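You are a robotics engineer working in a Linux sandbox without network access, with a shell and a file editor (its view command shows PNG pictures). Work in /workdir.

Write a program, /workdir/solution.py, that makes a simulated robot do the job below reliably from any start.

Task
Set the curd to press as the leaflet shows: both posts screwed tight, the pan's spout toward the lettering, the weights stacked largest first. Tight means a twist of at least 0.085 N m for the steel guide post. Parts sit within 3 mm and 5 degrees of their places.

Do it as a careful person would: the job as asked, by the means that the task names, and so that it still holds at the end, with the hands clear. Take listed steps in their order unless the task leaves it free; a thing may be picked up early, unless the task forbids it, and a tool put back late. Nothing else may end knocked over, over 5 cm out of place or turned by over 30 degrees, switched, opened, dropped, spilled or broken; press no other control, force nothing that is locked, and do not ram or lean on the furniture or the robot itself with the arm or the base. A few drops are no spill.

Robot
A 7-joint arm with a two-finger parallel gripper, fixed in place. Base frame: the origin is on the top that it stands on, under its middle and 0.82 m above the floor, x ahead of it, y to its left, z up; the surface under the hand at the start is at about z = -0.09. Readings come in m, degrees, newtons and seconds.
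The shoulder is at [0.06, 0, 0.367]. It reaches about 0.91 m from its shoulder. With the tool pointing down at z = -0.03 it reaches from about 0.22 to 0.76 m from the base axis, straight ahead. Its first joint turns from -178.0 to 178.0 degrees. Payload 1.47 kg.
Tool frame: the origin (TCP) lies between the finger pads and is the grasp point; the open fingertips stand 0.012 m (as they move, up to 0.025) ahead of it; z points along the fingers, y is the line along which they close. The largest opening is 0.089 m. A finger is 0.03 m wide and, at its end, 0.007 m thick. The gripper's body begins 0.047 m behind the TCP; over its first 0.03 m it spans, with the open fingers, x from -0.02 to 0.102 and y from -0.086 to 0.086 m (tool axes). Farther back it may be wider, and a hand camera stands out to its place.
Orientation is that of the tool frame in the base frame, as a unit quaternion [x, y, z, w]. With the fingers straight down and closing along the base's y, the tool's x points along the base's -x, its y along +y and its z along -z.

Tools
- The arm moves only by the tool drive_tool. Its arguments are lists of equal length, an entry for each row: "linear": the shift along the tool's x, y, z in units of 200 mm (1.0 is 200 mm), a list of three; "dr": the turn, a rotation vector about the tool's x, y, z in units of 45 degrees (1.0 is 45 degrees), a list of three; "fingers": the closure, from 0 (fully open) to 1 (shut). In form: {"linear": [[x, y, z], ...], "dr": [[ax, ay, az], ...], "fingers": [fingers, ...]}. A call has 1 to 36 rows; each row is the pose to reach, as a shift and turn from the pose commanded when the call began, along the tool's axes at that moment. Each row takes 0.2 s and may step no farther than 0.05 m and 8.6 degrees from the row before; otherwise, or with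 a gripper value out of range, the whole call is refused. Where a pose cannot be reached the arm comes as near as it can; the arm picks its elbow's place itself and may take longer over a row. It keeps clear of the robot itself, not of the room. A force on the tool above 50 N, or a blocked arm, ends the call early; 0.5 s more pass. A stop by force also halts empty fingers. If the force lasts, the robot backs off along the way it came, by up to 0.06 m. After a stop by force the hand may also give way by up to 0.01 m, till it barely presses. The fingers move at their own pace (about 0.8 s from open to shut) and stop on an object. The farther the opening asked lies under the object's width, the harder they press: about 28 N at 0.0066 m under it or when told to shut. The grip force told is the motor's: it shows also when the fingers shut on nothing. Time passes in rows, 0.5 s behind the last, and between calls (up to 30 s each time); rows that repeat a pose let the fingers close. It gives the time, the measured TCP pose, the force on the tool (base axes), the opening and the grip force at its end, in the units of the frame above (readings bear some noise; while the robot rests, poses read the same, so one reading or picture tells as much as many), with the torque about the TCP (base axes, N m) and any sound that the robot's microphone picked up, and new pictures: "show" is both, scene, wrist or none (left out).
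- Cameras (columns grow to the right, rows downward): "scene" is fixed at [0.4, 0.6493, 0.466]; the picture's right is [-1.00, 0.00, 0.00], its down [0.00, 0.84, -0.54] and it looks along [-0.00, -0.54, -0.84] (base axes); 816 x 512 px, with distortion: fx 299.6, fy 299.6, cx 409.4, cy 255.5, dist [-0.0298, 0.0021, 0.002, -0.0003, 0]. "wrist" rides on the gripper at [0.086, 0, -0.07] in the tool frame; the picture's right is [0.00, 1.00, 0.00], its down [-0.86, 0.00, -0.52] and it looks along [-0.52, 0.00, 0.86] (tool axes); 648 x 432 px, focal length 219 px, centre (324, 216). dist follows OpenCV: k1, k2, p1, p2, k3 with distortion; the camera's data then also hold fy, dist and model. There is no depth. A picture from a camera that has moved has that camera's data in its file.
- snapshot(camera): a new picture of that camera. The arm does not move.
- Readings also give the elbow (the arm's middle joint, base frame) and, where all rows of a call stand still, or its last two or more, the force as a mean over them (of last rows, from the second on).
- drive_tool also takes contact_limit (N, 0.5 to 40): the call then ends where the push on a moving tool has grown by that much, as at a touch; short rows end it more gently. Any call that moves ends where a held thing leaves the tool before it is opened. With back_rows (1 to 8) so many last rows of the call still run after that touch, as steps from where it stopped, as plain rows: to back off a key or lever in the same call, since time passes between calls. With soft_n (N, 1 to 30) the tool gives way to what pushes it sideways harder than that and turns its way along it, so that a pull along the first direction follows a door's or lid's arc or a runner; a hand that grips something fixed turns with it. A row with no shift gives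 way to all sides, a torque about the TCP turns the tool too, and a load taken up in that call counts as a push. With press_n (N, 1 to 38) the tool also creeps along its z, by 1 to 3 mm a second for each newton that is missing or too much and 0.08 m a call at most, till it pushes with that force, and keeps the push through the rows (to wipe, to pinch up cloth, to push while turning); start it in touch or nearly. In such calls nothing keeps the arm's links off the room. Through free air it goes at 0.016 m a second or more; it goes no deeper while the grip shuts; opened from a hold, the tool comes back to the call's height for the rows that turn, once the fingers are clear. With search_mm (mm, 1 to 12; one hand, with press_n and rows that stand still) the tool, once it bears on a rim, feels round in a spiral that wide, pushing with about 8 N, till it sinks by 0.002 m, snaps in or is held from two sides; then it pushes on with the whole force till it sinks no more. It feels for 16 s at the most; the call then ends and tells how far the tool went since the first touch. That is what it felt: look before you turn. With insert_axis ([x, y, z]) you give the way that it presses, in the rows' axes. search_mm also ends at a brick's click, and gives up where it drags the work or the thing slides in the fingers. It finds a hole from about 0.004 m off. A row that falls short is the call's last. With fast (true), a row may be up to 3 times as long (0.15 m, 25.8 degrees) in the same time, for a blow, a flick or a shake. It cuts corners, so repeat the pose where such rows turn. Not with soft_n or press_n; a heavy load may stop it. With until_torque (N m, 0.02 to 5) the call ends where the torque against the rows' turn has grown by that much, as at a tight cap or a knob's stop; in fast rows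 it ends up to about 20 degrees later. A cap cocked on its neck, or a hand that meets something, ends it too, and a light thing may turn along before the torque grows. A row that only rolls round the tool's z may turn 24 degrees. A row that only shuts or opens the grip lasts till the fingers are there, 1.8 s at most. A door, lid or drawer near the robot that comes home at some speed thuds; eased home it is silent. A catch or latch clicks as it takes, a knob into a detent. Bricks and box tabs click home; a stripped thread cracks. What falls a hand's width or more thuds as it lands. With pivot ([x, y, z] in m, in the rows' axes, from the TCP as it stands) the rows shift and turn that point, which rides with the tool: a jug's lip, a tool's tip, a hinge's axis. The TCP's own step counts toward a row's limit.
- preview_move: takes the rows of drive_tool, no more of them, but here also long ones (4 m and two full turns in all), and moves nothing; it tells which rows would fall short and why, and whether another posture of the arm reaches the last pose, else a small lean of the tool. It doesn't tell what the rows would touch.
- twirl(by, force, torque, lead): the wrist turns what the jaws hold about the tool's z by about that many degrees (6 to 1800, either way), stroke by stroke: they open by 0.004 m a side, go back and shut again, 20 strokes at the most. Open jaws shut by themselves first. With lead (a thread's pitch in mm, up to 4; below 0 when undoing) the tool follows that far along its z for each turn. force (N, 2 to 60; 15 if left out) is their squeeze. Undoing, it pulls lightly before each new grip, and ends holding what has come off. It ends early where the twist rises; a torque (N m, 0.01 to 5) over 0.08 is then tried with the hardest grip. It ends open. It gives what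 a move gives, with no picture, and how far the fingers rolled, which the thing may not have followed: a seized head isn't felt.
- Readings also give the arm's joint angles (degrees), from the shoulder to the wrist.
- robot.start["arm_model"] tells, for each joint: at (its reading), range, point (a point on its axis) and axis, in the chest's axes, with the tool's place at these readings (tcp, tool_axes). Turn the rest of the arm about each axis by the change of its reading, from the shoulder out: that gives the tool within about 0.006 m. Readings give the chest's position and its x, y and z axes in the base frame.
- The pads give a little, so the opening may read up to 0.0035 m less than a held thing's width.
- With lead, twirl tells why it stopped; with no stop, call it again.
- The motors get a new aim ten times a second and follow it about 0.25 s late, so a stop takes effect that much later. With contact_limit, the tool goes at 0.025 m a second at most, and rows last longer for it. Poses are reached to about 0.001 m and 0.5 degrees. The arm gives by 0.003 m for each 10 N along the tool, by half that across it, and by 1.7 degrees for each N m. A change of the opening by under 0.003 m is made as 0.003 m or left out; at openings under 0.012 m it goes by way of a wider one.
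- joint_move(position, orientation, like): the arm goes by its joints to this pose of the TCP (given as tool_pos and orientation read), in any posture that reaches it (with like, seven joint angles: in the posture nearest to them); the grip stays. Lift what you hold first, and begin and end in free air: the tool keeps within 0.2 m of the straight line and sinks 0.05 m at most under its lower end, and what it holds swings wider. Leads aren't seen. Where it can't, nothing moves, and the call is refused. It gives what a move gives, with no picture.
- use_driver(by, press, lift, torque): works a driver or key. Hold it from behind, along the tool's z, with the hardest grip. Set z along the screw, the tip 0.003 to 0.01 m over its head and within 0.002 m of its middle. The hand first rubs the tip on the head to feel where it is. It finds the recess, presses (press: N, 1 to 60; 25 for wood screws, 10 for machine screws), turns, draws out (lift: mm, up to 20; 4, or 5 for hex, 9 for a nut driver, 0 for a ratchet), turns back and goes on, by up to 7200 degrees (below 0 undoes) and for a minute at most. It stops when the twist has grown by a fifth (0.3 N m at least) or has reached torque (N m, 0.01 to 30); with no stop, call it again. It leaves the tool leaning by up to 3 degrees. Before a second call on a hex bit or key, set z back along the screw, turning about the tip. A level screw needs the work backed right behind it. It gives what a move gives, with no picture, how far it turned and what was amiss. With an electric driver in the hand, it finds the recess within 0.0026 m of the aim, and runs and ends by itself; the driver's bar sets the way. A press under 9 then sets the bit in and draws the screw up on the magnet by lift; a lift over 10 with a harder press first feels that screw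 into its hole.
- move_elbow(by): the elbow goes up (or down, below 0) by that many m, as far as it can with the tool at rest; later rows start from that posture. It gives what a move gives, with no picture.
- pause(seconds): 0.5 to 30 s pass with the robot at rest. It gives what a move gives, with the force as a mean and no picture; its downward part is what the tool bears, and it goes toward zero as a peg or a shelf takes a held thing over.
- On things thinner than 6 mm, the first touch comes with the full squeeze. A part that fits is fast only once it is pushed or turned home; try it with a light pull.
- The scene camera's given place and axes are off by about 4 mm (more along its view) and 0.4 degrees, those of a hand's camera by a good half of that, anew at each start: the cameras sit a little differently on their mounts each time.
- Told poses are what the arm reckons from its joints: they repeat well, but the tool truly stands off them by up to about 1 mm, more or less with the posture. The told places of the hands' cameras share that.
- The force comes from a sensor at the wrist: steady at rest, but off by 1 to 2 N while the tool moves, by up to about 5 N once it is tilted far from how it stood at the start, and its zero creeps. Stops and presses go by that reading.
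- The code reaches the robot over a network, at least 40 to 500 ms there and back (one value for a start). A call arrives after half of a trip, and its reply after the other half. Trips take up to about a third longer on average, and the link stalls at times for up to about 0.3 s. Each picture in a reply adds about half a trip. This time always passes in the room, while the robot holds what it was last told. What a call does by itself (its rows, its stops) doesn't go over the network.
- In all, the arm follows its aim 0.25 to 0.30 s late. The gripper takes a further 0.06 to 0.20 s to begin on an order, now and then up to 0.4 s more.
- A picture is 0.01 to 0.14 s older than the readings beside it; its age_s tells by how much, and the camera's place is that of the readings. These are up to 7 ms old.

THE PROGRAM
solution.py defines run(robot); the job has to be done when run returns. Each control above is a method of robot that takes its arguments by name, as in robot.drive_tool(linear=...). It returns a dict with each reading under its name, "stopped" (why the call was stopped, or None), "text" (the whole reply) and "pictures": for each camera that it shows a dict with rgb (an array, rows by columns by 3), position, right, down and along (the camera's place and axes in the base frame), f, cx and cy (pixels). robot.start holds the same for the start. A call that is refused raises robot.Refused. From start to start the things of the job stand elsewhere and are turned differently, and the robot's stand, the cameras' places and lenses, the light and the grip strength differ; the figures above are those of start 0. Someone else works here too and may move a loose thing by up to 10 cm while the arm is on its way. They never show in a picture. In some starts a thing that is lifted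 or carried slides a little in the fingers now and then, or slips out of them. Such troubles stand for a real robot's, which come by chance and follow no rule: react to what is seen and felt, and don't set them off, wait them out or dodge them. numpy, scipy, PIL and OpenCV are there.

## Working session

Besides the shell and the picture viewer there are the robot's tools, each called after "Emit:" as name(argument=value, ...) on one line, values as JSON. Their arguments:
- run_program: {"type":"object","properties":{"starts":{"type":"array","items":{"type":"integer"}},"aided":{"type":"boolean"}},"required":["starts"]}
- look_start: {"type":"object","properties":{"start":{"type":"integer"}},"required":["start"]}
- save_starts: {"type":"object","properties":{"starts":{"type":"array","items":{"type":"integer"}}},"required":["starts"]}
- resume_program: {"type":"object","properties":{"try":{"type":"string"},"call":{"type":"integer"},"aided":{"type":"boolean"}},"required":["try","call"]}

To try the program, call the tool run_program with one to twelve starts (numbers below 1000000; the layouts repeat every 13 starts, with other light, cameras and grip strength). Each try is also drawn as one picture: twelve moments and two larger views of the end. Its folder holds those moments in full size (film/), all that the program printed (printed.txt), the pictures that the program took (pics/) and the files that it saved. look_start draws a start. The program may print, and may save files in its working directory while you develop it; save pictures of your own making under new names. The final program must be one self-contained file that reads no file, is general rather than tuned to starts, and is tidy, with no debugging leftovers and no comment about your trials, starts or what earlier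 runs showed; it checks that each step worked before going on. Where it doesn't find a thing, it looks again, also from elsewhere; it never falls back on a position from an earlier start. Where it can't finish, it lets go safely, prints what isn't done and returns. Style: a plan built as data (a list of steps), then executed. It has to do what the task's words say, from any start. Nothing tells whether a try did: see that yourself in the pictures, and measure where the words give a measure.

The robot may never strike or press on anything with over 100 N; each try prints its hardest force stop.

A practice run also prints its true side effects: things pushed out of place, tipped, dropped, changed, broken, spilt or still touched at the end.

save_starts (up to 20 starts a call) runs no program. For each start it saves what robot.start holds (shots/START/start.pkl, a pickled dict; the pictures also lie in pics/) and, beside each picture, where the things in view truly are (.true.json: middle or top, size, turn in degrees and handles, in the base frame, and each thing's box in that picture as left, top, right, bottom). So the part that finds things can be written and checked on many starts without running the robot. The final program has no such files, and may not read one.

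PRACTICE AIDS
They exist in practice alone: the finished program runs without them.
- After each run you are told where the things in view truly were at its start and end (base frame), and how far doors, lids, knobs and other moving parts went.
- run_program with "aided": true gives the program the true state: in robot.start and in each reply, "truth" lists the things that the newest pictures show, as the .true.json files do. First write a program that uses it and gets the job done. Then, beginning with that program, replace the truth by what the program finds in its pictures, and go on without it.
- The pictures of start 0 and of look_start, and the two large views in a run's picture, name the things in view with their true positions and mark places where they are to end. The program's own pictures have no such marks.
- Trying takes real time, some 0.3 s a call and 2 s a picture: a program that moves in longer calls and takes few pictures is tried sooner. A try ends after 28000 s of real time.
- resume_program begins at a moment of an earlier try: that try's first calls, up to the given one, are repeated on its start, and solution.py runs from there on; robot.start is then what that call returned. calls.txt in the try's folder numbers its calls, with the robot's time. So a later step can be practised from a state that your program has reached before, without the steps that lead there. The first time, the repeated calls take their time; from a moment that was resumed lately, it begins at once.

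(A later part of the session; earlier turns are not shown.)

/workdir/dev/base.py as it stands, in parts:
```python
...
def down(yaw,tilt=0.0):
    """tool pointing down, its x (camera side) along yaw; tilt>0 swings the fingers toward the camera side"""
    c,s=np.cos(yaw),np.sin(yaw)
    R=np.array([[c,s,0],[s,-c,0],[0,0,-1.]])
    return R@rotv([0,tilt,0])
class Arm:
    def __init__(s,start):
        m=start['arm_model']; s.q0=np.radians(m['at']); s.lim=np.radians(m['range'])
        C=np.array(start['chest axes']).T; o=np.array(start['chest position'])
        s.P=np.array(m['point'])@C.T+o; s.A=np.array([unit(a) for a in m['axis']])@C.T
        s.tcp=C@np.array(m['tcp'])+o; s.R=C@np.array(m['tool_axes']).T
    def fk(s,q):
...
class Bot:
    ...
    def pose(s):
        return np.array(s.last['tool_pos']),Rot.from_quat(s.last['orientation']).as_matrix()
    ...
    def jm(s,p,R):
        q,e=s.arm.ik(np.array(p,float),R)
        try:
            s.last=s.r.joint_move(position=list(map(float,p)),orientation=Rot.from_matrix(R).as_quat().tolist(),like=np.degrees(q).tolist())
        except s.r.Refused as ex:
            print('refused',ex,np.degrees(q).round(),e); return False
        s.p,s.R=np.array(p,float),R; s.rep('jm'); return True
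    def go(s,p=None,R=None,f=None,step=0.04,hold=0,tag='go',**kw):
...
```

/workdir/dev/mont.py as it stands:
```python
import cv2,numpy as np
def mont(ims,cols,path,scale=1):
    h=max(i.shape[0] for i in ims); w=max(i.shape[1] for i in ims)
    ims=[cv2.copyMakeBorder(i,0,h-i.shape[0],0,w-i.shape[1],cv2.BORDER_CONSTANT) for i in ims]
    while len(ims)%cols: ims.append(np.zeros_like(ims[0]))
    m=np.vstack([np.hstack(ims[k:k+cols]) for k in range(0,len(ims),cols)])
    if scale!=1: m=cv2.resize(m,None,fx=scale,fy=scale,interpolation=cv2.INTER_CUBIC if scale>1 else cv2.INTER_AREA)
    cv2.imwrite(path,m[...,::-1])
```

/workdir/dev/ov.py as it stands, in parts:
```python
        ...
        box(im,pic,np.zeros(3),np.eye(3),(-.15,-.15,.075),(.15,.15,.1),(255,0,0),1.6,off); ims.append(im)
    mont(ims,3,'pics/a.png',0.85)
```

```bash
mkdir -p /workdir/src && cd /workdir && cat > src/10_geometry.py <<'EOF'
from dataclasses import dataclass, field

import cv2
import numpy as np
from scipy import ndimage
from scipy.spatial.transform import Rotation

MM = 0.001
DEG = np.pi / 180
UP = np.array([0.0, 0.0, 1.0])


class Trouble(Exception):
    """A step did not come off as meant."""


# ---------------------------------------------------------------- geometry

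def unit(v):
    return v / np.linalg.norm(v, axis=-1, keepdims=True)


def wrap(angle):
    return (angle + np.pi) % (2 * np.pi) - np.pi


def turn(vector):
    return cv2.Rodrigues(np.asarray(vector, float))[0]


def turn_of(matrix):
    return Rotation.from_matrix(matrix).as_rotvec()


def heading(yaw):
    return np.array([np.cos(yaw), np.sin(yaw), 0.0])


@dataclass
class Pose:
    """A frame: its origin p and its axes, the columns of R."""
    p: np.ndarray
    R: np.ndarray = field(default_factory=lambda: np.eye(3))

    def __matmul__(self, other):
        return Pose(self.place(other.p), self.R @ other.R)

    def place(self, local):
        return np.asarray(local) @ self.R.T + self.p

    def local(self, points):
        return (points - self.p) @ self.R

    def inverse(self):
        return Pose(-self.p @ self.R, self.R.T)

    def shifted(self, by):
        return Pose(self.p + by, self.R)

    def turned(self, vector, about):
        Q = turn(vector)
        return Pose(about + Q @ (self.p - about), Q @ self.R)

    @property
    def yaw(self):
        return np.arctan2(self.R[1, 0], self.R[0, 0])

    @property
    def lean(self):
        return np.arccos(min(1.0, abs(self.R[2, 2])))


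def upright(p, yaw=0.0):
    return Pose(np.array(p, float), turn(yaw * UP))


def pointing_down(yaw, tilt=0.0):
    """Tool axes with the camera toward yaw; a tilt swings the fingers that way."""
    return turn(yaw * UP) @ np.diag([1.0, -1.0, -1.0]) @ turn([0, tilt, 0])


@dataclass
class Solid:
    """A box, or a cylinder along z, about the origin of its pose."""
    pose: Pose
    half: np.ndarray
    round: bool = False

    def at(self, pose):
        return Solid(pose @ self.pose, self.half, self.round)

    def distance(self, points):
        local = self.pose.local(points)
        out = np.abs(local) - self.half
        if self.round:
            out[..., 0] = np.hypot(local[..., 0], local[..., 1]) - self.half[0]
            out = out[..., ::2]
        return np.linalg.norm(np.maximum(out, 0), axis=-1) + np.minimum(out.max(-1), 0)

    def hides(self, points, eye, slack=0.4 * MM):
        """Which points lie behind the solid as seen from eye."""
        a, half = self.pose.local(points), self.half - slack
        d = self.pose.local(eye) - a + 1e-12
        ends = np.stack([(-half - a) / d, (half - a) / d])
        enter, leave = ends.min(0), ends.max(0)
        if self.round:
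            dd, ad = (d[:, :2] ** 2).sum(1), (a[:, :2] * d[:, :2]).sum(1)
            root = np.sqrt(np.maximum(ad ** 2 - dd * ((a[:, :2] ** 2).sum(1) - half[0] ** 2), 0))
            enter[:, 0], leave[:, 0] = (-ad - root) / dd, (-ad + root) / dd
        return np.maximum(enter.max(1), 0) < np.minimum(leave.min(1), 1)

    def skin(self, pitch):
        """Points over the surface, about pitch apart."""
        spans = [np.linspace(-h, h, 2 + int(2 * h / pitch)) for h in self.half]
        if self.round:
            ring = np.linspace(0, 2 * np.pi, 8 + int(6 * self.half[0] / pitch), endpoint=False)
            grid = np.array([self.half[0] * heading(a) + z * UP for a in ring for z in spans[2]])
        else:
            grid = np.stack(np.meshgrid(*spans), -1).reshape(-1, 3)
            grid = grid[np.isclose(np.abs(grid), self.half).any(1)]
        return self.pose.place(grid)


def block(x, y, z):
    """A box from three spans in millimetres."""
    spans = np.sort(np.array([x, y, z], float)) * MM
    return Solid(Pose(spans.mean(1)), np.ptp(spans, axis=1) / 2)


def rod(radius, z, x=0, y=0):
    """An upright cylinder, in millimetres."""
    return Solid(Pose(np.array([x, y, np.mean(z)]) * MM), np.array([radius, radius, np.ptp(z) / 2]) * MM, True)
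EOF
cat > src/30_arm.py <<'EOF'


# ---------------------------------------------------------------- the robot's body

OPEN = 0.0889
CAMERA = np.array([0.086, 0.0, -0.07])
STAND = [block((-140, 140), (-220, 220), (0, 100)), rod(65, (100, 400), x=60)]


def fingertip(width):
    """How far the fingertips stand ahead of the TCP at this opening."""
    return np.sqrt(0.055 ** 2 - (width / 2 - 0.009) ** 2) - 0.030


def finger_solids(width):
    gap, tip = width / 2 / MM, fingertip(width) / MM
    return [solid for side in (-1, 1) for solid in (
        block((-15, 15), (side * gap, side * (gap + 8)), (tip - 22, tip)),
        block((-16, 16), (side * gap, side * (gap + 16)), (tip - 42, tip - 22)),
        block((-17, 17), (side * (gap + 4), side * (gap + 34)), (tip - 58, tip - 42)),
        block((-19, 19), (side * 20, side * max(gap + 42, 66)), (-95, tip - 58)))]


HAND_BODY = [block((-21, 21), (-50, 50), (-70, -47)), block((-30, 30), (-50, 50), (-100, -70)),
             block((-38, 38), (-50, 50), (-170, -100)), block((72, 110), (-16, 16), (-100, -58)),
             block((35, 75), (-8, 8), (-135, -90)), block((-62, -30), (-20, 20), (-130, -88))]


class Arm:
    """Kinematics of the arm, with the elbow kept on top."""

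    def __init__(self, start):
        model = start["arm_model"]
        chest = Pose(np.array(start["chest position"]), np.array(start["chest axes"]).T)
        self.zero, self.range = np.radians(model["at"]), np.radians(model["range"])
        self.points = chest.place(model["point"])
        self.axes = unit(np.array(model["axis"])) @ chest.R.T
        tool_axes = Rotation.from_matrix(np.array(model["tool_axes"]).T).as_matrix()
        self.tool = chest @ Pose(np.array(model["tcp"]), tool_axes)
        self.shoulder = self.points[0]

    def polar(self, p):
        """Bearing and distance of a place, seen from above the shoulder."""
        x, y = (p - self.shoulder)[:2]
        return np.arctan2(y, x), np.hypot(x, y)

    def at_polar(self, bearing, distance, z):
        return np.r_[self.shoulder[:2], z] + distance * heading(bearing)

    def forward(self, q):
        R, t = np.eye(3), np.zeros(3)
        points, axes = np.empty((7, 3)), np.empty((7, 3))
        for i in range(7):
            points[i], axes[i] = R @ self.points[i] + t, R @ self.axes[i]
            R = R @ turn(self.axes[i] * (q[i] - self.zero[i]))
            t = points[i] - R @ self.points[i]
        return Pose(t, R) @ self.tool, points, axes

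    def posture(self, pose):
        """Joint angles for a tool pose, or None where it is out of comfortable reach."""
        bearing, distance = self.polar(pose.p)
        q = np.array([bearing, 2.2 * distance - 0.4, 0, 3.5 - 3.2 * distance, 0, 0.6, 0])
        q[6] = wrap(self.forward(q)[0].yaw - pose.yaw)
        free = [0, 1, 3, 4, 5, 6]
        for _ in range(25):
            tool, points, axes = self.forward(q)
            error = np.r_[pose.p - tool.p, 0.3 * cv2.Rodrigues(pose.R @ tool.R.T)[0].ravel()]
            if np.linalg.norm(error) < 0.3 * MM:
                q[6] = wrap(q[6])
                inside = np.all(np.abs(q - self.range.mean(1)) < np.ptp(self.range, axis=1) / 2 - 4 * DEG)
                return q if inside and q[3] > 33 * DEG else None
            J = np.vstack([np.cross(axes, tool.p - points).T, 0.3 * axes.T])[:, free]
            step = np.linalg.solve(J.T @ J + 1e-4 * np.eye(6), J.T @ error)
            q[free] += step * min(1, 0.4 / np.abs(step).max())
            q[3] = max(q[3], 28 * DEG)
        return None

    def links(self, q):
        """Centres and radii of balls that cover the upper arm, the forearm and the wrist."""
        tool, points, axes = self.forward(q)
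        chain = [points[1], points[2], points[3], points[4] - 0.26 * axes[4], points[4],
                 points[6] - 0.09 * axes[6], points[6]]
        share = np.linspace(0, 1, 6)[:, None]
        balls = np.vstack([a + share * (b - a) for a, b in zip(chain, chain[1:])])
        return balls, np.repeat([0.06, 0.06, 0.055, 0.055, 0.052, 0.045], len(share))
EOF
cat > dev/t_arm.py <<'EOF'
import pickle,time
s=pickle.load(open('shots/9/start.pkl','rb')); a=Arm(s)
for z,tilt in [(-0.05,0),(-0.05,10),(-0.05,20),(-0.05,30),(-0.05,40),(0.04,0),(0.04,-15),(0.04,-30),(0.15,0),(0.2,0),(0.3,0)]:
    t=time.time(); ok=[r for r in np.arange(0.05,0.85,0.005) if a.posture(Pose(a.at_polar(0.5,r,z),pointing_down(0.5,tilt*DEG))) is not None]
    print(z,tilt,round(min(ok),3),round(max(ok),3),len(ok),round((max(ok)-min(ok))/0.005+1),round((time.time()-t)/160*1000,1),'ms')
print([y for y in range(-180,180,5) if a.posture(Pose(a.at_polar(0.5,0.5,0),pointing_down(0.5+y*DEG))) is None])
print([y for y in range(-180,180,5) if a.posture(Pose(a.at_polar(0.5,0.45,-0.05),pointing_down(0.5+y*DEG,0.3))) is None])
EOF
cat src/10_geometry.py src/30_arm.py dev/t_arm.py > /tmp/t.py; python3 /tmp/t.py
```

```text
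-0.05 0 0.05 0.695 130 130 1.2 ms
-0.05 10 0.085 0.735 131 131 1.2 ms
-0.05 20 0.155 0.765 123 123 1.2 ms
-0.05 30 0.225 0.785 113 113 1.2 ms
-0.05 40 0.3 0.8 101 101 1.3 ms
0.04 0 0.21 0.715 102 102 1.1 ms
0.04 -15 0.15 0.65 101 101 1.3 ms
0.04 -30 0.08 0.58 101 101 1.6 ms
0.15 0 0.23 0.72 99 99 1.4 ms
0.2 0 0.21 0.715 102 102 1.2 ms
0.3 0 0.05 0.695 130 130 1.4 ms
[-180, -175, 175]
[-180, -175, -170, -165, 165, 170, 175]
```

```bash
cd /workdir && cat > dev/e3.py <<'EOF'
def run(robot):
    b=Bot(robot); rep=b.rep; b.rep=lambda t: None
    b.go(b.p+[0,0,0.1]); b.jm([0.5,0.4,0.2],down(0.7))
    def show(t):
        p,R=b.pose(); print(t,round(b.last['time'],2),np.round((p-b.p)*1000,1),np.round(np.degrees(Rot.from_matrix(R@b.R.T).as_rotvec()),2),b.last['force'],b.last['joint angles'][2])
    show('jm')
    r=robot.snapshot(camera='wrist'); print(r.keys(),r['text'])
    for d in ([0,0,-0.12],[0.05,-0.1,0]):
        b.go(b.p+d); show('go')
        for i in range(3): b.last=robot.pause(seconds=0.5); show(' pause')
    b.go(b.p+[0,0.05,0],hold=3); show('go hold3')
    b.last=robot.pause(seconds=0.5); show(' pause')
    for d in ([0.0005,0,0],[0.0005,0,0],[0,0.0005,0],[0,0,0.0005],[-0.001,0,0],[0,-0.001,0]):
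        b.go(b.p+d,hold=2); show(f'small {d}')
    b.go(R=down(2.0),hold=2); show('turn')
    b.go(b.p+[0.1,-0.3,0],hold=2); show('far')
    b.last=robot.move_elbow(by=0.2); show('elbow'); print(b.last['text'])
    print(robot.preview_move(linear=[[0,0,-0.1],[-3,0,0]],dr=[[0,0,0]]*2,fingers=[0,0]))
EOF
cat dev/base.py dev/e3.py > solution.py
```

```text
(no output)
```

Emit:
run_program(starts=[9])

```text
start 9: the program ran to its end; ended at 37 s after 23 calls; force stops 0; side effects: none; picture: runs/006_start9/film.png
truly, at the start (base frame, m): cheese press base middle [0.487, 0.322, -0.07], turned 148.0 degrees; blue whey pan middle [0.658, 0.208, -0.079], turned 142.0 degrees; wrapped curd middle [0.445, 0.605, -0.07], turned -7.0 degrees; perforated cheese hoop middle [0.656, 0.378, -0.055], turned 149.0 degrees; wooden follower middle [0.604, 0.459, -0.062], turned -122.0 degrees; pressing bar middle [0.631, 0.065, -0.04], turned 135.0 degrees; large iron weight middle [0.318, 0.407, -0.076], turned 128.0 degrees; medium iron weight middle [0.129, 0.419, -0.079], turned 125.0 degrees; small iron weight middle [0.72, 0.129, -0.079], turned 140.0 degrees; steel guide post middle [0.281, 0.542, -0.002], turned 136.0 degrees; steel guide post middle [0.238, 0.584, -0.002], turned 136.0 degrees; leaflet middle [0.299, 0.21, 0.043], turned 135.0 degrees; drilled post rest middle [0.26, 0.563, -0.072], turned 136.0 degrees; curd stand middle [0.38, 0.501, -0.087], turned 135.0 degrees
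truly, at the end (base frame, m): cheese press base middle [0.487, 0.322, -0.07], turned 148.0 degrees; blue whey pan middle [0.658, 0.208, -0.079], turned 142.0 degrees; wrapped curd middle [0.445, 0.605, -0.07], turned -7.0 degrees; perforated cheese hoop middle [0.656, 0.378, -0.055], turned 149.0 degrees; wooden follower middle [0.604, 0.459, -0.062], turned -122.0 degrees; pressing bar middle [0.631, 0.065, -0.04], turned 135.0 degrees; large iron weight middle [0.318, 0.407, -0.076], turned 128.0 degrees; medium iron weight middle [0.129, 0.419, -0.079], turned 125.0 degrees; small iron weight middle [0.72, 0.129, -0.079], turned 140.0 degrees; steel guide post middle [0.281, 0.542, -0.002], turned 136.0 degrees; steel guide post middle [0.238, 0.584, -0.002], turned 136.0 degrees; purple cell plug middle [0.844, 0.023, -0.078], turned 135.0 degrees; hive roof middle [0.792, -0.141, -0.055], turned 135.0 degrees; cork bung middle [0.886, 0.066, -0.078], turned 135.0 degrees; orange entrance slide middle [0.941, -0.007, -0.032], turned 135.0 degrees; slotted door rest middle [0.932, -0.016, -0.074], turned -135.0 degrees
jm 4.5 [0.5 0.2 0. ] [0.22 0.08 0.13] [0.1, 0.1, -0.1] 0.1
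dict_keys(['stopped', 'text', 'taken', 'pictures']) taken
go 6.6 [ 0.5 -0.5 -0.1] [0.07 0.15 0.13] [0.1, 0.0, -0.2] 0.5
 pause 7.8 [ 0.4 -0.5  0.2] [0.22 0.08 0.13] [0.0, -0.1, -0.1] 0.5
 pause 9.1 [ 0.4 -0.5  0.2] [0.22 0.08 0.13] [0.1, -0.1, -0.2] 0.5
 pause 10.4 [ 0.4 -0.5  0.2] [0.22 0.08 0.13] [0.1, 0.0, -0.1] 0.5
go 12.7 [-0.4  0.2 -0.5] [0.   0.   0.13] [0.0, 0.0, -0.2] 0.0
 pause 14.0 [-0.4  0.2 -0.5] [0.   0.   0.13] [0.1, 0.0, -0.1] 0.0
 pause 15.3 [-0.4  0.2 -0.5] [0.   0.   0.13] [0.1, 0.0, -0.2] 0.0
 pause 16.6 [-0.4  0.2 -0.5] [0.   0.   0.13] [0.2, 0.0, -0.3] 0.0
go hold3 19.3 [ 0.2  0.2 -0.3] [0.   0.   0.13] [0.1, 0.0, -0.1] 0.4
 pause 20.5 [ 0.1  0.3 -0.3] [0.   0.   0.13] [0.2, -0.2, -0.1] 0.4
small [0.0005, 0, 0] 22.0 [ 0.6 -0.2 -0.4] [0.   0.   0.13] [0.1, -0.1, 0.0] 0.4
small [0.0005, 0, 0] 23.4 [ 0.1 -0.2 -0.4] [0.   0.   0.13] [0.0, 0.0, 0.1] 0.4
small [0, 0.0005, 0] 24.9 [ 0.1 -0.7 -0.4] [0.   0.   0.13] [0.0, -0.1, 0.0] 0.4
small [0, 0, 0.0005] 26.3 [ 0.4  0.3 -0. ] [0.   0.   0.13] [-0.1, -0.2, 0.1] 0.4
small [-0.001, 0, 0] 27.8 [ 0.  -0.3 -0. ] [0.   0.   0.13] [0.1, -0.1, 0.2] 0.4
small [0, -0.001, 0] 29.2 [ 0.5 -0.5 -0. ] [0.   0.   0.13] [-0.1, 0.1, 0.0] 0.4
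turn 32.5 [ 0.4 -0.2 -0.5] [ 0.1  -0.06  0.06] [-0.2, 0.1, 0.2] 15.6
far 35.3 [ 0.1 -0.1 -0.3] [ 0.1  -0.06  0.06] [0.3, 0.1, 0.1] 14.8
elbow 36.4 [ 0.1  0.1 -0.2] [ 0.1  -0.06  0.06] [-0.1, 0.0, 0.1] 14.8
time: 36.4
tool_pos: [0.6501, 0.0496, 0.0803]
orientation: [0.54, 0.842, 0.001, 0.0]
force: [-0.1, 0.0, 0.1]
ft_torque: [0.01, -0.02, 0.0]
width: 0.0888
grasp_force: 0.1
joint angles: [-8.1, 44.7, 14.8, 97.1, -16.1, 40.2, -99.8]
elbow: [0.3019, -0.021, 0.5399]
out of reach, approached as far as the arm can: row 1
chest position: [-0.0, 0.0001, 0.367]
chest axes: [[1.0, 0.0, 0.0], [0.0, 1.0, 0.0], [0.0, 0.0, 1.0]]
{'stopped': None, 'text': 'would fall short: row 2 (row 2: the arm is stretched; short by 0.337 m and 0.0 degrees; no clear posture reaches the last pose from here)', 'would fall short': 'row 2 (row 2: the arm is stretched; short by 0.337 m and 0.0 degrees; no clear posture reaches the last pose from here)', 'pictures': {}}
```

```bash
cd /workdir
cat > src/20_shapes.py <<'EOF'


# ---------------------------------------------------------------- what the things look like

@dataclass
class Shape:
    """Solids that block sight and motion, and sharp edges as rows of point and direction."""
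    solids: list
    edges: np.ndarray
    outlined: list = field(default_factory=list)

    @property
    def height(self):
        return max(s.pose.p[2] + s.half[2] for s in self.solids)

    def contour(self, eye):
        """The edges, and the outlines of the round solids as seen from eye."""
        rows = [self.edges]
        for s in self.outlined:
            dx, dy = (eye - s.pose.p)[:2]
            radius, distance = s.half[0], np.hypot(dx, dy)
            for side in (-1, 1) if distance > 1.3 * radius else ():
                middle = s.pose.p + radius * heading(np.arctan2(dy, dx) + side * np.arccos(radius / distance))
                reach = s.half[2] * UP
                rows.append(line(middle - reach, middle + reach))
        return np.vstack(rows)


def line(a, b, pitch=3 * MM):
    count = max(1, round(np.linalg.norm(b - a) / pitch))
    share = (np.arange(count)[:, None] + 0.5) / count
    return np.c_[a + share * (b - a), np.tile(unit(b - a), (count, 1))]


def path(corners, z):
    """Edges along level corners, in millimetres."""
    corners = np.c_[corners, np.full(len(corners), z)] * MM
    return np.vstack([line(a, b) for a, b in zip(corners, corners[1:])])


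def frame(x, y, z):
    return path([(x, y), (-x, y), (-x, -y), (x, -y), (x, y)], z)


def ring(radius, z, x=0, y=0):
    angles = np.linspace(0, 2 * np.pi, max(16, round(2 * radius)), endpoint=False)
    return np.array([np.r_[(radius * heading(a) + (x, y, z)) * MM, heading(a + np.pi / 2)] for a in angles])


def shape(solids, *edges):
    return Shape(solids, np.vstack(edges), [s for s in solids if s.round and s.half[2] > 2 * MM])
EOF
cat > src/40_vision.py <<'EOF'


# ---------------------------------------------------------------- seeing

class View:
    """A picture from the hand's camera, with the hand itself masked out."""

    def __init__(self, picture, tool, width, mount):
        self.image = cv2.GaussianBlur(picture["rgb"].astype(np.float32), (0, 0), 0.6)
        axes = np.array([picture["right"], picture["down"], picture["along"]]).T
        self.told = Pose(np.array(picture["position"]), Rotation.from_matrix(axes).as_matrix())
        self.focal, self.centre = picture["f"], np.array([picture["cx"], picture["cy"]]) - 0.5
        self.tool, self.mount = tool, mount
        self.free = np.ones(self.image.shape[:2], np.uint8)
        for solid in finger_solids(width) + HAND_BODY[:1]:
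            grown = Solid(solid.pose, solid.half + 1.5 * MM).at(tool)
            cv2.fillConvexPoly(self.free, cv2.convexHull(self.project(grown.skin(1)).astype(np.int32)), 0)
        self.free[:3] = self.free[-3:] = self.free[:, :3] = self.free[:, -3:] = 0

    @property
    def camera(self):
        return self.told @ self.mount

    def project(self, points):
        local = self.camera.local(points)
        return self.focal * local[..., :2] / np.maximum(local[..., 2:], 0.005) + self.centre

    @staticmethod
    def sample(image, pixels, how=cv2.INTER_LINEAR):
        grid = pixels.reshape(len(pixels), -1, 2).astype(np.float32)
        return cv2.remap(image, grid, None, how).reshape(pixels.shape[:-1] + image.shape[2:])

    def shows(self, points, solids=()):
        seen = self.sample(self.free, self.project(points), cv2.INTER_NEAREST) > 0
        for solid in solids:
            seen &= ~solid.hides(points, self.camera.p)
        return seen

    def match(self, edges, reach):
        """For model edges: the pixel offset to the picture's edge, its strength and its gradient in space."""
        pixels = self.project(edges[:, :3])
        along = unit(self.project(edges[:, :3] + 0.1 * MM * edges[:, 3:]) - pixels + 1e-9)
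        across = along[:, ::-1] * (1, -1)
        steps = np.arange(-reach - 1, reach + 1.01, 0.5)
        spots = pixels[:, None] + steps[:, None] * across[:, None]
        profile = sum(self.sample(self.image, spots + k * along[:, None]) for k in (-1, 0, 1)) / 3
        slope = np.linalg.norm(profile[:, 2:] - profile[:, :-2], axis=-1)
        before, peak, after = slope[:, :-2], slope[:, 1:-1], slope[:, 2:]
        merit = np.sqrt(peak) * ((peak >= before) & (peak > after)) / (1 + (steps[2:-2] / reach) ** 2)
        best = np.arange(len(edges)), merit.argmax(1)
        bend = np.minimum(before[best] - 2 * peak[best] + after[best], -1e-6)
        offset = steps[2:-2][best[1]] + 0.25 * np.clip((before[best] - after[best]) / bend, -1, 1)
        strength = np.where(merit[best] > 0, peak[best] ** 2 / (peak[best] ** 2 + 5.0 ** 2), 0)
        local = self.camera.local(edges[:, :3])
        gradient = np.c_[across, -(across * local[:, :2]).sum(1) / local[:, 2]] * self.focal / local[:, 2:]
        return offset, strength, gradient @ self.camera.R.T

    def visible_edges(self, form, pose, others):
        edges = form.contour(pose.local(self.camera.p))
        edges = np.c_[pose.place(edges[:, :3]), edges[:, 3:] @ pose.R.T]
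        return edges[self.shows(edges[:, :3], [s.at(pose) for s in form.solids] + list(others))]
EOF
cat > dev/e4.py <<'EOF'
import pickle
def run(robot):
    A=Arm(robot.start); last=[robot.start]; log=[]
    T={}
    for t in robot.start['truth']:
        if 'size' in t: T[t['name']+('2' if t['name'] in T else '')]=t
    z0=T['cheese press base']['foot_top_z'][0]
    obst=[]
    for n,t in T.items():
        P=upright(t['centre'],t['yaw']*DEG)
        if n.startswith('leaflet'):
            obst.append(Solid(Pose(P.place([0,-0.023,0]),P.R@turn([-29*DEG,0,0])),np.array([0.21,0.002,0.152])))
        else: obst.append(Solid(P,np.array(t['size'])/2))
    obst+=STAND
    skin=np.vstack([s.skin(0.012) for s in finger_solids(OPEN)+HAND_BODY])
    def clear(P):
        q=A.posture(P)
        if q is None: return -1
        b,r=A.links(q); S=P.place(skin)
        return min(min(o.distance(S).min() for o in obst),min((o.distance(b)-r).min() for o in obst[:-2]))
    def here(): return Pose(np.array(last[0]['tool_pos']),Rotation.from_quat(last[0]['orientation']).as_matrix())
    cur=[here()]
    def rows(P0,P1):
        b0,r0=A.polar(P0.p); b1,r1=A.polar(P1.p)
        y0,y1=wrap(P0.yaw-b0),wrap(P1.yaw-b1)
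        t0=turn_of(pointing_down(P0.yaw).T@P0.R); t1=turn_of(pointing_down(P1.yaw).T@P1.R)
        n=int(max(np.linalg.norm(P1.p-P0.p)/0.03,(abs(y1+b1-y0-b0)+np.linalg.norm(t1-t0))/(7.5*DEG))+1)
        return [Pose(A.at_polar(b0+k*(b1-b0),r0+k*(r1-r0),P0.p[2]+k*(P1.p[2]-P0.p[2])),pointing_down(b0+y0+k*(b1+y1-b0-y0))@turn(t0+k*(t1-t0))) for k in (np.arange(n)+1)/n]
    def drive(R,**kw):
        while R:
            part,R=R[:36],R[36:]
            rel=[cur[0].inverse()@p for p in part]
            last[0]=robot.drive_tool(linear=[(r.p/0.2).tolist() for r in rel],dr=[(turn_of(r.R)/(45*DEG)).tolist() for r in rel],fingers=[0]*len(rel),**({} if R else kw))
            cur[0]=part[-1]
            if last[0]['stopped']: print(last[0]['text']); raise SystemExit
    def go(P):
        for h in [None]+list(np.arange(0.14,0.36,0.04)+z0):
            if h is None: R=rows(cur[0],P)
            else:
                a=Pose(np.r_[cur[0].p[:2],max(h,cur[0].p[2])],cur[0].R); b=Pose(np.r_[P.p[:2],max(h,P.p[2])],P.R)
                R=rows(cur[0],a)+rows(a,b)+rows(b,P)
            if all(clear(p)>0.012 for p in R):
                drive(R+[P,P],show='wrist'); return True
        return False
    drive(rows(cur[0],cur[0].shifted(0.08*UP)))
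    b,_=A.polar(cur[0].p); P=Pose(A.at_polar(b,0.45,cur[0].p[2]),pointing_down(b))
    last[0]=robot.joint_move(position=P.p.tolist(),orientation=Rotation.from_matrix(P.R).as_quat().tolist(),like=np.degrees(A.posture(P)).tolist()); cur[0]=P
    for n,t in T.items():
        if n.startswith(('leaflet','steel guide post2')) or not any(k in n for k in ('cheese','whey','curd','wooden f','bar','iron','post')): continue
        c=np.array(t['centre']); b,_=A.polar(c); got=0
        if 'steel' in n: c[2]+=0.04
        for psi,x,tilt in [(-140,0,0),(-70,0.03,0),(0,0.086,0),(0,-0.01,-20),(0,0.03,25),(70,0.03,0),(140,0,0)]:
            for d in (0.05,0.07,0.09,0.11,0.13,0.16,0.19):
                R=pointing_down(b+psi*DEG,tilt*DEG); P=Pose(c-R@[x,0,d],R)
                if clear(P)>0.016 and go(P):
                    L=last[0]; log.append(dict(tag=n,pic=L['pictures']['wrist'],last={k:v for k,v in L.items() if k!='pictures'},cmd=(P.p,P.R))); got+=1
                    break
        print(n,got)
    pickle.dump((log,T),open('log.pkl','wb'))
EOF
cat src/10_geometry.py src/30_arm.py dev/e4.py > solution.py
```

```text
(no output)
```

Emit:
run_program(starts=[12,5], aided=true)

```text
start 12: the program ran to its end; ended at 228 s after 83 calls; force stops 0; side effects: none; picture: runs/007_start12/film.png
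truly, at the start (base frame, m): cheese press base middle [0.476, -0.026, 0.02], turned 145.0 degrees; blue whey pan middle [0.211, 0.028, 0.011], turned 144.0 degrees; wrapped curd middle [0.389, -0.343, 0.026], turned -173.0 degrees; perforated cheese hoop middle [0.238, -0.208, 0.035], turned -169.0 degrees; wooden follower middle [0.43, -0.17, 0.028], turned -71.0 degrees; pressing bar middle [0.345, 0.207, 0.05], turned -121.0 degrees; large iron weight middle [0.506, -0.402, 0.014], turned 36.0 degrees; medium iron weight middle [0.575, -0.166, 0.011], turned -118.0 degrees; small iron weight middle [0.262, 0.285, 0.011], turned 8.0 degrees; steel guide post middle [0.677, -0.205, 0.088], turned -27.0 degrees; steel guide post middle [0.731, -0.232, 0.088], turned -27.0 degrees; curd stand middle [0.413, -0.309, 0.003], turned -56.0 degrees; leaflet middle [0.641, 0.102, 0.133], turned -45.0 degrees; drilled post rest middle [0.704, -0.219, 0.018], turned -27.0 degrees
truly, at the end (base frame, m): cheese press base middle [0.476, -0.026, 0.02], turned 145.0 degrees; blue whey pan middle [0.211, 0.028, 0.011], turned 144.0 degrees; wrapped curd middle [0.389, -0.343, 0.026], turned -173.0 degrees; perforated cheese hoop middle [0.183, -0.193, 0.035], turned -152.0 degrees; wooden follower middle [0.43, -0.17, 0.028], turned -71.0 degrees; pressing bar middle [0.345, 0.207, 0.05], turned -121.0 degrees; large iron weight middle [0.506, -0.402, 0.014], turned 36.0 degrees; medium iron weight middle [0.575, -0.166, 0.011], turned -118.0 degrees; small iron weight middle [0.262, 0.285, 0.011], turned 8.0 degrees; steel guide post middle [0.677, -0.205, 0.088], turned -27.0 degrees; steel guide post middle [0.731, -0.232, 0.088], turned -27.0 degrees; curd stand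 middle [0.413, -0.309, 0.003], turned -56.0 degrees
cheese press base 7
blue whey pan 1
wrapped curd 7
perforated cheese hoop 5
wooden follower 7
pressing bar 6
large iron weight 7
medium iron weight 7
small iron weight 6
steel guide post 6
curd stand 7
drilled post rest 6

start 5: the program ran to its end; ended at 37 s after 12 calls; force stops 1, the hardest at 59 N; side effects: cp leaflet is still touched; picture: runs/007_start5/film.png
truly, at the start (base frame, m): cheese press base middle [0.465, 0.242, -0.07], turned 131.0 degrees; blue whey pan middle [0.789, 0.222, -0.079], turned 36.0 degrees; wrapped curd middle [0.413, 0.597, -0.07], turned -99.0 degrees; perforated cheese hoop middle [0.603, 0.385, -0.055], turned 122.0 degrees; wooden follower middle [0.533, 0.443, -0.062], turned -153.0 degrees; pressing bar middle [0.623, 0.063, -0.04], turned 133.0 degrees; large iron weight middle [0.329, 0.411, -0.076], turned 21.0 degrees; medium iron weight middle [0.234, 0.467, -0.079], turned 119.0 degrees; small iron weight middle [0.624, 0.164, -0.079], turned 131.0 degrees; steel guide post middle [0.161, 0.357, -0.002], turned 107.0 degrees; steel guide post middle [0.144, 0.414, -0.002], turned 107.0 degrees; leaflet middle [0.351, 0.09, 0.043], turned 135.0 degrees; leaflet middle [0.671, -0.319, 0.043], turned 135.0 degrees; hive roof middle [0.827, -0.177, -0.055], turned 135.0 degrees
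truly, at the end (base frame, m): cheese press base middle [0.465, 0.242, -0.07], turned 131.0 degrees; blue whey pan middle [0.789, 0.222, -0.079], turned 36.0 degrees; wrapped curd middle [0.413, 0.597, -0.07], turned -99.0 degrees; perforated cheese hoop middle [0.603, 0.385, -0.055], turned 122.0 degrees; wooden follower middle [0.533, 0.443, -0.062], turned -153.0 degrees; pressing bar middle [0.623, 0.063, -0.04], turned 133.0 degrees; large iron weight middle [0.329, 0.411, -0.076], turned 21.0 degrees; medium iron weight middle [0.234, 0.467, -0.079], turned 119.0 degrees; small iron weight middle [0.624, 0.164, -0.079], turned 131.0 degrees; steel guide post middle [0.161, 0.357, -0.002], turned 107.0 degrees; steel guide post middle [0.144, 0.414, -0.002], turned 107.0 degrees; leaflet middle [0.282, 0.027, 0.047], turned 131.0 degrees; drilled post rest middle [0.153, 0.386, -0.072], turned 107.0 degrees; sock middle [0.209, -0.253, 0.005], its own corners (two of the hem, then the upper outer ends) [[0.401, -0.227, 0.007], [0.204, -0.163, 0.002], [0.028, -0.337, 0.003], [0.09, -0.389, 0.003]], the middle of its top edge [0.256, -0.23, 0.002], 100% lying open; curd stand middle [0.416, 0.465, -0.087], turned 135.0 degrees
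cheese press base 7
blue whey pan 2
time: 36.9
tool_pos: [0.2746, 0.0953, 0.0579]
orientation: [0.937, 0.34, 0.08, -0.024]
force: [2.2, 2.9, 1.2]
ft_torque: [0.03, -0.02, 0.17]
width: 0.0889
grasp_force: 0.2
joint angles: [-38.5, 18.8, 38.6, 161.7, -126.6, 7.0, 84.4]
elbow: [0.1849, -0.0569, 0.6311]
joints allow a turn about the tool's z of: [120.0, -330.0]
chest position: [-0.0, 0.0, 0.367]
chest axes: [[1.0, 0.0, 0.0], [0.0, 1.0, 0.0], [0.0, 0.0, 1.0]]
stops so far: 1, the hardest at 59 N
stopped in row 17: the force on the tool passed its limit at 59 N (the readings are from after the stop); the commanded pose is now the measured one
```

```bash
cd /workdir && cat runs/007_start5/calls.txt | cut -c1-200; ls runs/007_start5 runs/007_start5/pics | head -40 | tr '\n' ' '; for f in runs/007_start5/pics/01*wrist.json runs/007_start5/pics/009*wrist.json; do echo $f; cat $f | cut -c1-150; echo; done
```

```text
1 1.2 s drive_tool
2 5.1 s joint_move
3 9.3 s drive_tool
4 12.5 s drive_tool
5 15.7 s drive_tool
6 17.7 s drive_tool
7 20.5 s drive_tool
8 24.4 s drive_tool
9 27.6 s drive_tool
10 30.5 s drive_tool
11 32.5 s drive_tool
12 36.9 s drive_tool
runs/007_start5: calls.txt film film.png pics printed.txt solution.py  runs/007_start5/pics: 000_scene.json 000_scene.png 000_wrist.json 000_wrist.png 004_wrist.json 004_wrist.png 005_wrist.json 005_wrist.png 007_wrist.json 007_wrist.png 008_wrist.json 008_wrist.png 010_wrist.json 010_wrist.png 011_wrist.json 011_wrist.png 013_wrist.json 013_wrist.png 014_wrist.json 014_wrist.png 016_wrist.json 016_wrist.png 017_wrist.json 017_wrist.png runs/007_start5/pics/010_wrist.json
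{"position": [0.4151, 0.2119, 0.189], "right": [0.512, -0.859, -0.0015], "down": [-0.8537, -0.5089, 0.1103], "along": [-0.0955, -0.0553, -0.9939], "f"

runs/007_start5/pics/011_wrist.json
{"position": [0.4548, 0.2971, 0.0496], "right": [0.9815, 0.1912, -0.0003], "down": [0.1634, -0.838, 0.5206], "along": [0.0993, -0.511, -0.8538], "f": 

runs/007_start5/pics/013_wrist.json
{"position": [0.3814, 0.2562, 0.0495], "right": [0.161, 0.987, -0.0023], "down": [0.8444, -0.1365, 0.5181], "along": [0.5109, -0.0854, -0.8554], "f": 

runs/007_start5/pics/014_wrist.json
{"position": [0.5457, 0.3179, 0.0453], "right": [0.9681, 0.2504, 0.0009], "down": [0.2137, -0.828, 0.5183], "along": [0.1305, -0.5016, -0.8552], "f": 

runs/007_start5/pics/016_wrist.json
{"position": [0.5465, 0.3101, 0.0753], "right": [0.9677, 0.2519, 0.0084], "down": [0.2494, -0.9619, 0.1124], "along": [0.0364, -0.1067, -0.9936], "f":

runs/007_start5/pics/017_wrist.json
{"position": [0.3308, 0.1428, 0.1411], "right": [0.6404, -0.768, 0.0092], "down": [-0.7163, -0.5928, 0.3682], "along": [-0.2772, -0.2424, -0.9297], "f

runs/007_start5/pics/009*wrist.json
cat: 'runs/007_start5/pics/009*wrist.json': No such file or directory
```

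```bash
cd /workdir
cat > dev/dims.py <<'EOF'
import pickle,sys
sys.path.insert(0,'dev')
from mont import mont
np.set_printoptions(precision=2,suppress=True,linewidth=170)
log,T=pickle.load(open('runs/007_start12/log.pkl','rb'))
mount=Pose(np.zeros(3))
def toolpose(L): return Pose(np.array(L['tool_pos']),Rotation.from_quat(L['orientation']).as_matrix())
V=[View(l['pic'],toolpose(l['last']),l['last']['width'],mount) for l in log]
def base(d): return shape([block((-d['L'],d['L']),(-d['W'],d['W']),(0,d['H']))]+[rod(d['rs'],(d['H']+d['wt'],d['top']-1),x) for x in (-d['S'],d['S'])],
    frame(d['L'],d['W'],d['H']),frame(d['L'],d['W'],0),frame(d['R'],d['R'],d['H']),*[ring(d['rw'],d['H']+d['wt'],x) for x in (-d['S'],d['S'])],*[ring(d['rt'],d['top'],x) for x in (-d['S'],d['S'])])
def weight(d): return shape([rod(d['r'],(0,d['H']))],ring(d['r']-d['c'],d['H']),ring(d['h'],d['H']),ring(d['r']-d['c'],0))
def hoop(d): return shape([rod(d['r'],(0,d['H']))],ring(d['r'],d['H']),ring(d['h'],d['H']),ring(d['r'],0))
def foll(d): return shape([rod(d['r'],(0,d['T'])),rod(d['k'],(d['T'],d['H']))],ring(d['r'],d['T']),ring(d['r'],0),ring(d['kt'],d['H']),ring(d['k'],d['T']))
def bar(d): return shape([block((-d['L'],d['L']),(-d['W'],d['W']),(0,d['T'])),rod(d['r'],(d['T'],d['H']-3))],frame(d['L'],d['W'],d['T']),frame(d['L'],d['W'],0),ring(d['rt'],d['H']),ring(d['h'],d['T'],d['S']),ring(d['h'],d['T'],-d['S']))
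def curd(d): return shape([rod(d['r'],(2,d['H']-2))],ring(d['rt'],d['H']),ring(d['rt'],0))
def post(d): return shape([rod(d['r'],(40,d['H']-3))],ring(d['rt'],d['H']))
def rack(d): return shape([block((-d['L'],d['L']),(-d['W'],d['W']),(0,d['H']))],frame(d['L'],d['W'],d['H']),frame(d['L'],d['W'],0))
M={'cheese press base':(base,dict(L=110,W=65,H=22,R=49,S=86,rw=11.5,wt=1.0,rs=4,rt=3,top=39),['L']),
'large iron weight':(weight,dict(r=29,H=28,h=7.5,c=0.3),[]),'medium iron weight':(weight,dict(r=25,H=23,h=7.5,c=0.3),[]),'small iron weight':(weight,dict(r=21,H=22,h=7.5,c=0.3),[]),
'wooden follower':(foll,dict(r=26.5,T=8,k=12,kt=11,H=56),[]),'pressing bar':(bar,dict(L=106,W=22,T=12,r=6,rt=4.5,H=100,h=9,S=86),[]),
'wrapped curd':(curd,dict(r=25.5,rt=24,H=40),[]),'steel guide post':(post,dict(r=8,rt=6.5,H=160),['H']),'drilled post rest':(rack,dict(L=55,W=32,H=36),[])}
poses={n:upright([*T[n]['centre'][:2],T[n]['foot_top_z'][0]],T[n]['yaw']*DEG) for n in M}
def edges_of(f,d,P,v):
    s=f(d); e=s.contour(P.local(v.camera.p)); return s,np.c_[P.place(e[:,:3]),e[:,3:]@P.R.T]
dv=np.zeros((len(V),3))
def step(names,reach,fitdims,pervw):
    cols=[('m',i) for i in range(6)]+[('z',0)]
    for n in names:
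        cols+=[(n,i) for i in range(4)]+([(n,k) for k in M[n][1] if k not in M[n][2]] if fitdims else [])
    if pervw: cols+=[(j,i) for j in range(len(V)) for i in range(3)]
    ix={c:i for i,c in enumerate(cols)}; H=np.eye(len(cols))*1e-2; g=np.zeros(len(cols)); st={}
    for n in names:
        H[ix[n,2],ix[n,2]]+=1e-3 if 'curd' in n else 1e5
        f,d,_=M[n]; P=poses[n]; res=[]
        for j,(v,l) in enumerate(zip(V,log)):
            if l['tag']!=n: continue
            s,e=edges_of(f,d,P,v); vis=v.shows(e[:,:3],[x.at(P) for x in s.solids]); e0=e; e=e[vis]
            o,w,G=v.match(e,reach); G=G*MM; w=w/(1+(o/(0.25*reach+0.15))**2)**2; res.append(o[w>0.05])
            J=np.zeros((len(e),len(cols))); C=v.camera
            J[:,0:3]=-G@C.R; J[:,3:6]=-np.cross((e[:,:3]-C.p)/MM,G)@C.R/200; J[:,6]=G[:,2]
            J[:,ix[n,0]:ix[n,0]+3]=G; J[:,ix[n,3]]=np.cross((e[:,:3]-P.p)/MM,G)[:,2]/100
            if pervw: J[:,ix[j,0]:ix[j,0]+3]=-G
            if fitdims:
                for k in d:
                    if (n,k) in ix:
                        e1=edges_of(f,{**d,k:d[k]+1e-4},P,v)[1]
                        if len(e1)==len(e0): J[:,ix[n,k]]=((e1-e0)[vis,:3]/MM/1e-4*G).sum(1)
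            H+=J.T@(J*w[:,None]); g+=J.T@(w*o)
        st[n]=np.median(np.abs(np.concatenate(res)))
    H[2,2]+=0.5
    if pervw:
        for j in range(len(V)):
            for i in range(3): H[ix[j,i],ix[j,i]]+=3; g[ix[j,i]]-=3*dv[j,i]
    x=np.linalg.solve(H,g)
    m=mount@Pose(x[:3]*MM,turn(x[3:6]/200)); mount.p,mount.R=m.p,m.R
    for n in poses: poses[n]=poses[n].shifted(x[6]*MM*UP)
    for n in names:
        P=poses[n]; poses[n]=Pose(P.p+x[ix[n,0]:ix[n,0]+3]*MM,turn(x[ix[n,3]]/100*UP)@P.R)
        for k in M[n][1]:
            if (n,k) in ix: M[n][1][k]+=x[ix[n,k]]
    if pervw:
        for j in range(len(V)):
            d=x[ix[j,0]:ix[j,0]+3]; dv[j]+=d; V[j].told=V[j].told.shifted(d*MM)
    return st
for r in (10,10,8,6,4,4,3): st=step(['cheese press base'],r,False,False)
print(st,mount.p/MM,turn_of(mount.R)/DEG)
for r in (5,5,4,3): st=step(list(M),r,False,False)
for r in (4,4,3,3,3,2): st=step(list(M),r,True,False)
print(np.array(list(st.values())),mount.p/MM,turn_of(mount.R)/DEG)
for r in (3,3,2,2,2,2,2,2): st=step(list(M),r,True,True)
print(np.array(list(st.values())),mount.p/MM,turn_of(mount.R)/DEG)
for n in M: print(n,poses[n].p/MM,{k:round(float(v),1) for k,v in M[n][1].items()})
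# which told position is closest to the fitted camera
A=[];B=[];Cc=[]
for v,l in zip(V,log):
    if l['tag'] not in ('cheese press base','pressing bar','drilled post rest'): continue
    R=v.told.R; A.append(R.T@(v.told.p-l['pic']['position'])); B.append(R.T@(v.told.p-v.tool.p)); Cc.append(R.T@(v.told.p-l['cmd'][0]))
print('scatter vs told camera',np.std(A,0)/MM,'tool reading',np.std(B,0)/MM,'command',np.std(Cc,0)/MM,'cam-tool',np.std(np.array(A)-B,0)/MM)
def draw(v,form,P,size=150,s=2.6):
    e=v.visible_edges(form,P,[]); u=v.project(e[:,:3]); c=(u.min(0)+u.max(0))/2; size=max(70,np.ptp(u,axis=0).max()+24); s=400/size
    A=np.array([[s,0,200-s*c[0]],[0,s,200-s*c[1]]]); im=cv2.warpAffine(v.image,A,(400,400),flags=cv2.INTER_CUBIC).clip(0,255).astype(np.uint8)
    for x in (u-c)*s+200: cv2.circle(im,tuple(np.round(x).astype(int)),1,(255,0,0),-1)
    return im
ims=[]
for n in ['large iron weight','wooden follower','wrapped curd','pressing bar','steel guide post','drilled post rest']:
    vs=[v for v,l in zip(V,log) if l['tag']==n]
    ims+=[draw(v,M[n][0](M[n][1]),poses[n]) for v in (vs[0],vs[3])]
mont(ims,4,'pics/a.png')
pickle.dump((mount.p,mount.R),open('/tmp/mount12.pkl','wb'))
EOF
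cat src/[1-4]0_*.py dev/dims.py > /tmp/t.py; time python3 /tmp/t.py
```

```text
{'cheese press base': np.float64(0.6186254695057869)} [0.33 0.46 1.69] [ 1.01  0.31 -0.09]Traceback (most recent call last):
  File "/tmp/t.py", line 396, in <module>
    for r in (5,5,4,3): st=step(list(M),r,False,False)
                           ~~~~^^^^^^^^^^^^^^^^^^^^^^^
  File "/tmp/t.py", line 367, in step
    o,w,G=v.match(e,reach); G=G*MM; w=w/(1+(o/(0.25*reach+0.15))**2)**2; res.append(o[w>0.05])
          ~~~~~~~^^^^^^^^^
  File "/tmp/t.py", line 314, in match
    profile = sum(self.sample(self.image, spots + k * along[:, None]) for k in (-1, 0, 1)) / 3
              ~~~^^^^^^^^^^^^^^^^^^^^^^^^^^^^^^^^^^^^^^^^^^^^^^^^^^^^^^^^^^^^^^^^^^^^^^^^^
  File "/tmp/t.py", line 314, in <genexpr>
    profile = sum(self.sample(self.image, spots + k * along[:, None]) for k in (-1, 0, 1)) / 3
                  ~~~~~~~~~~~^^^^^^^^^^^^^^^^^^^^^^^^^^^^^^^^^^^^^^^^
  File "/tmp/t.py", line 298, in sample
    grid = pixels.reshape(len(pixels), -1, 2).astype(np.float32)
           ~~~~~~~~~~~~~~^^^^^^^^^^^^^^^^^^^^
ValueError: cannot reshape array of size 0 into shape (0,newaxis,2)

real	0m1.031s
user	0m0.867s
sys	0m0.273s
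```

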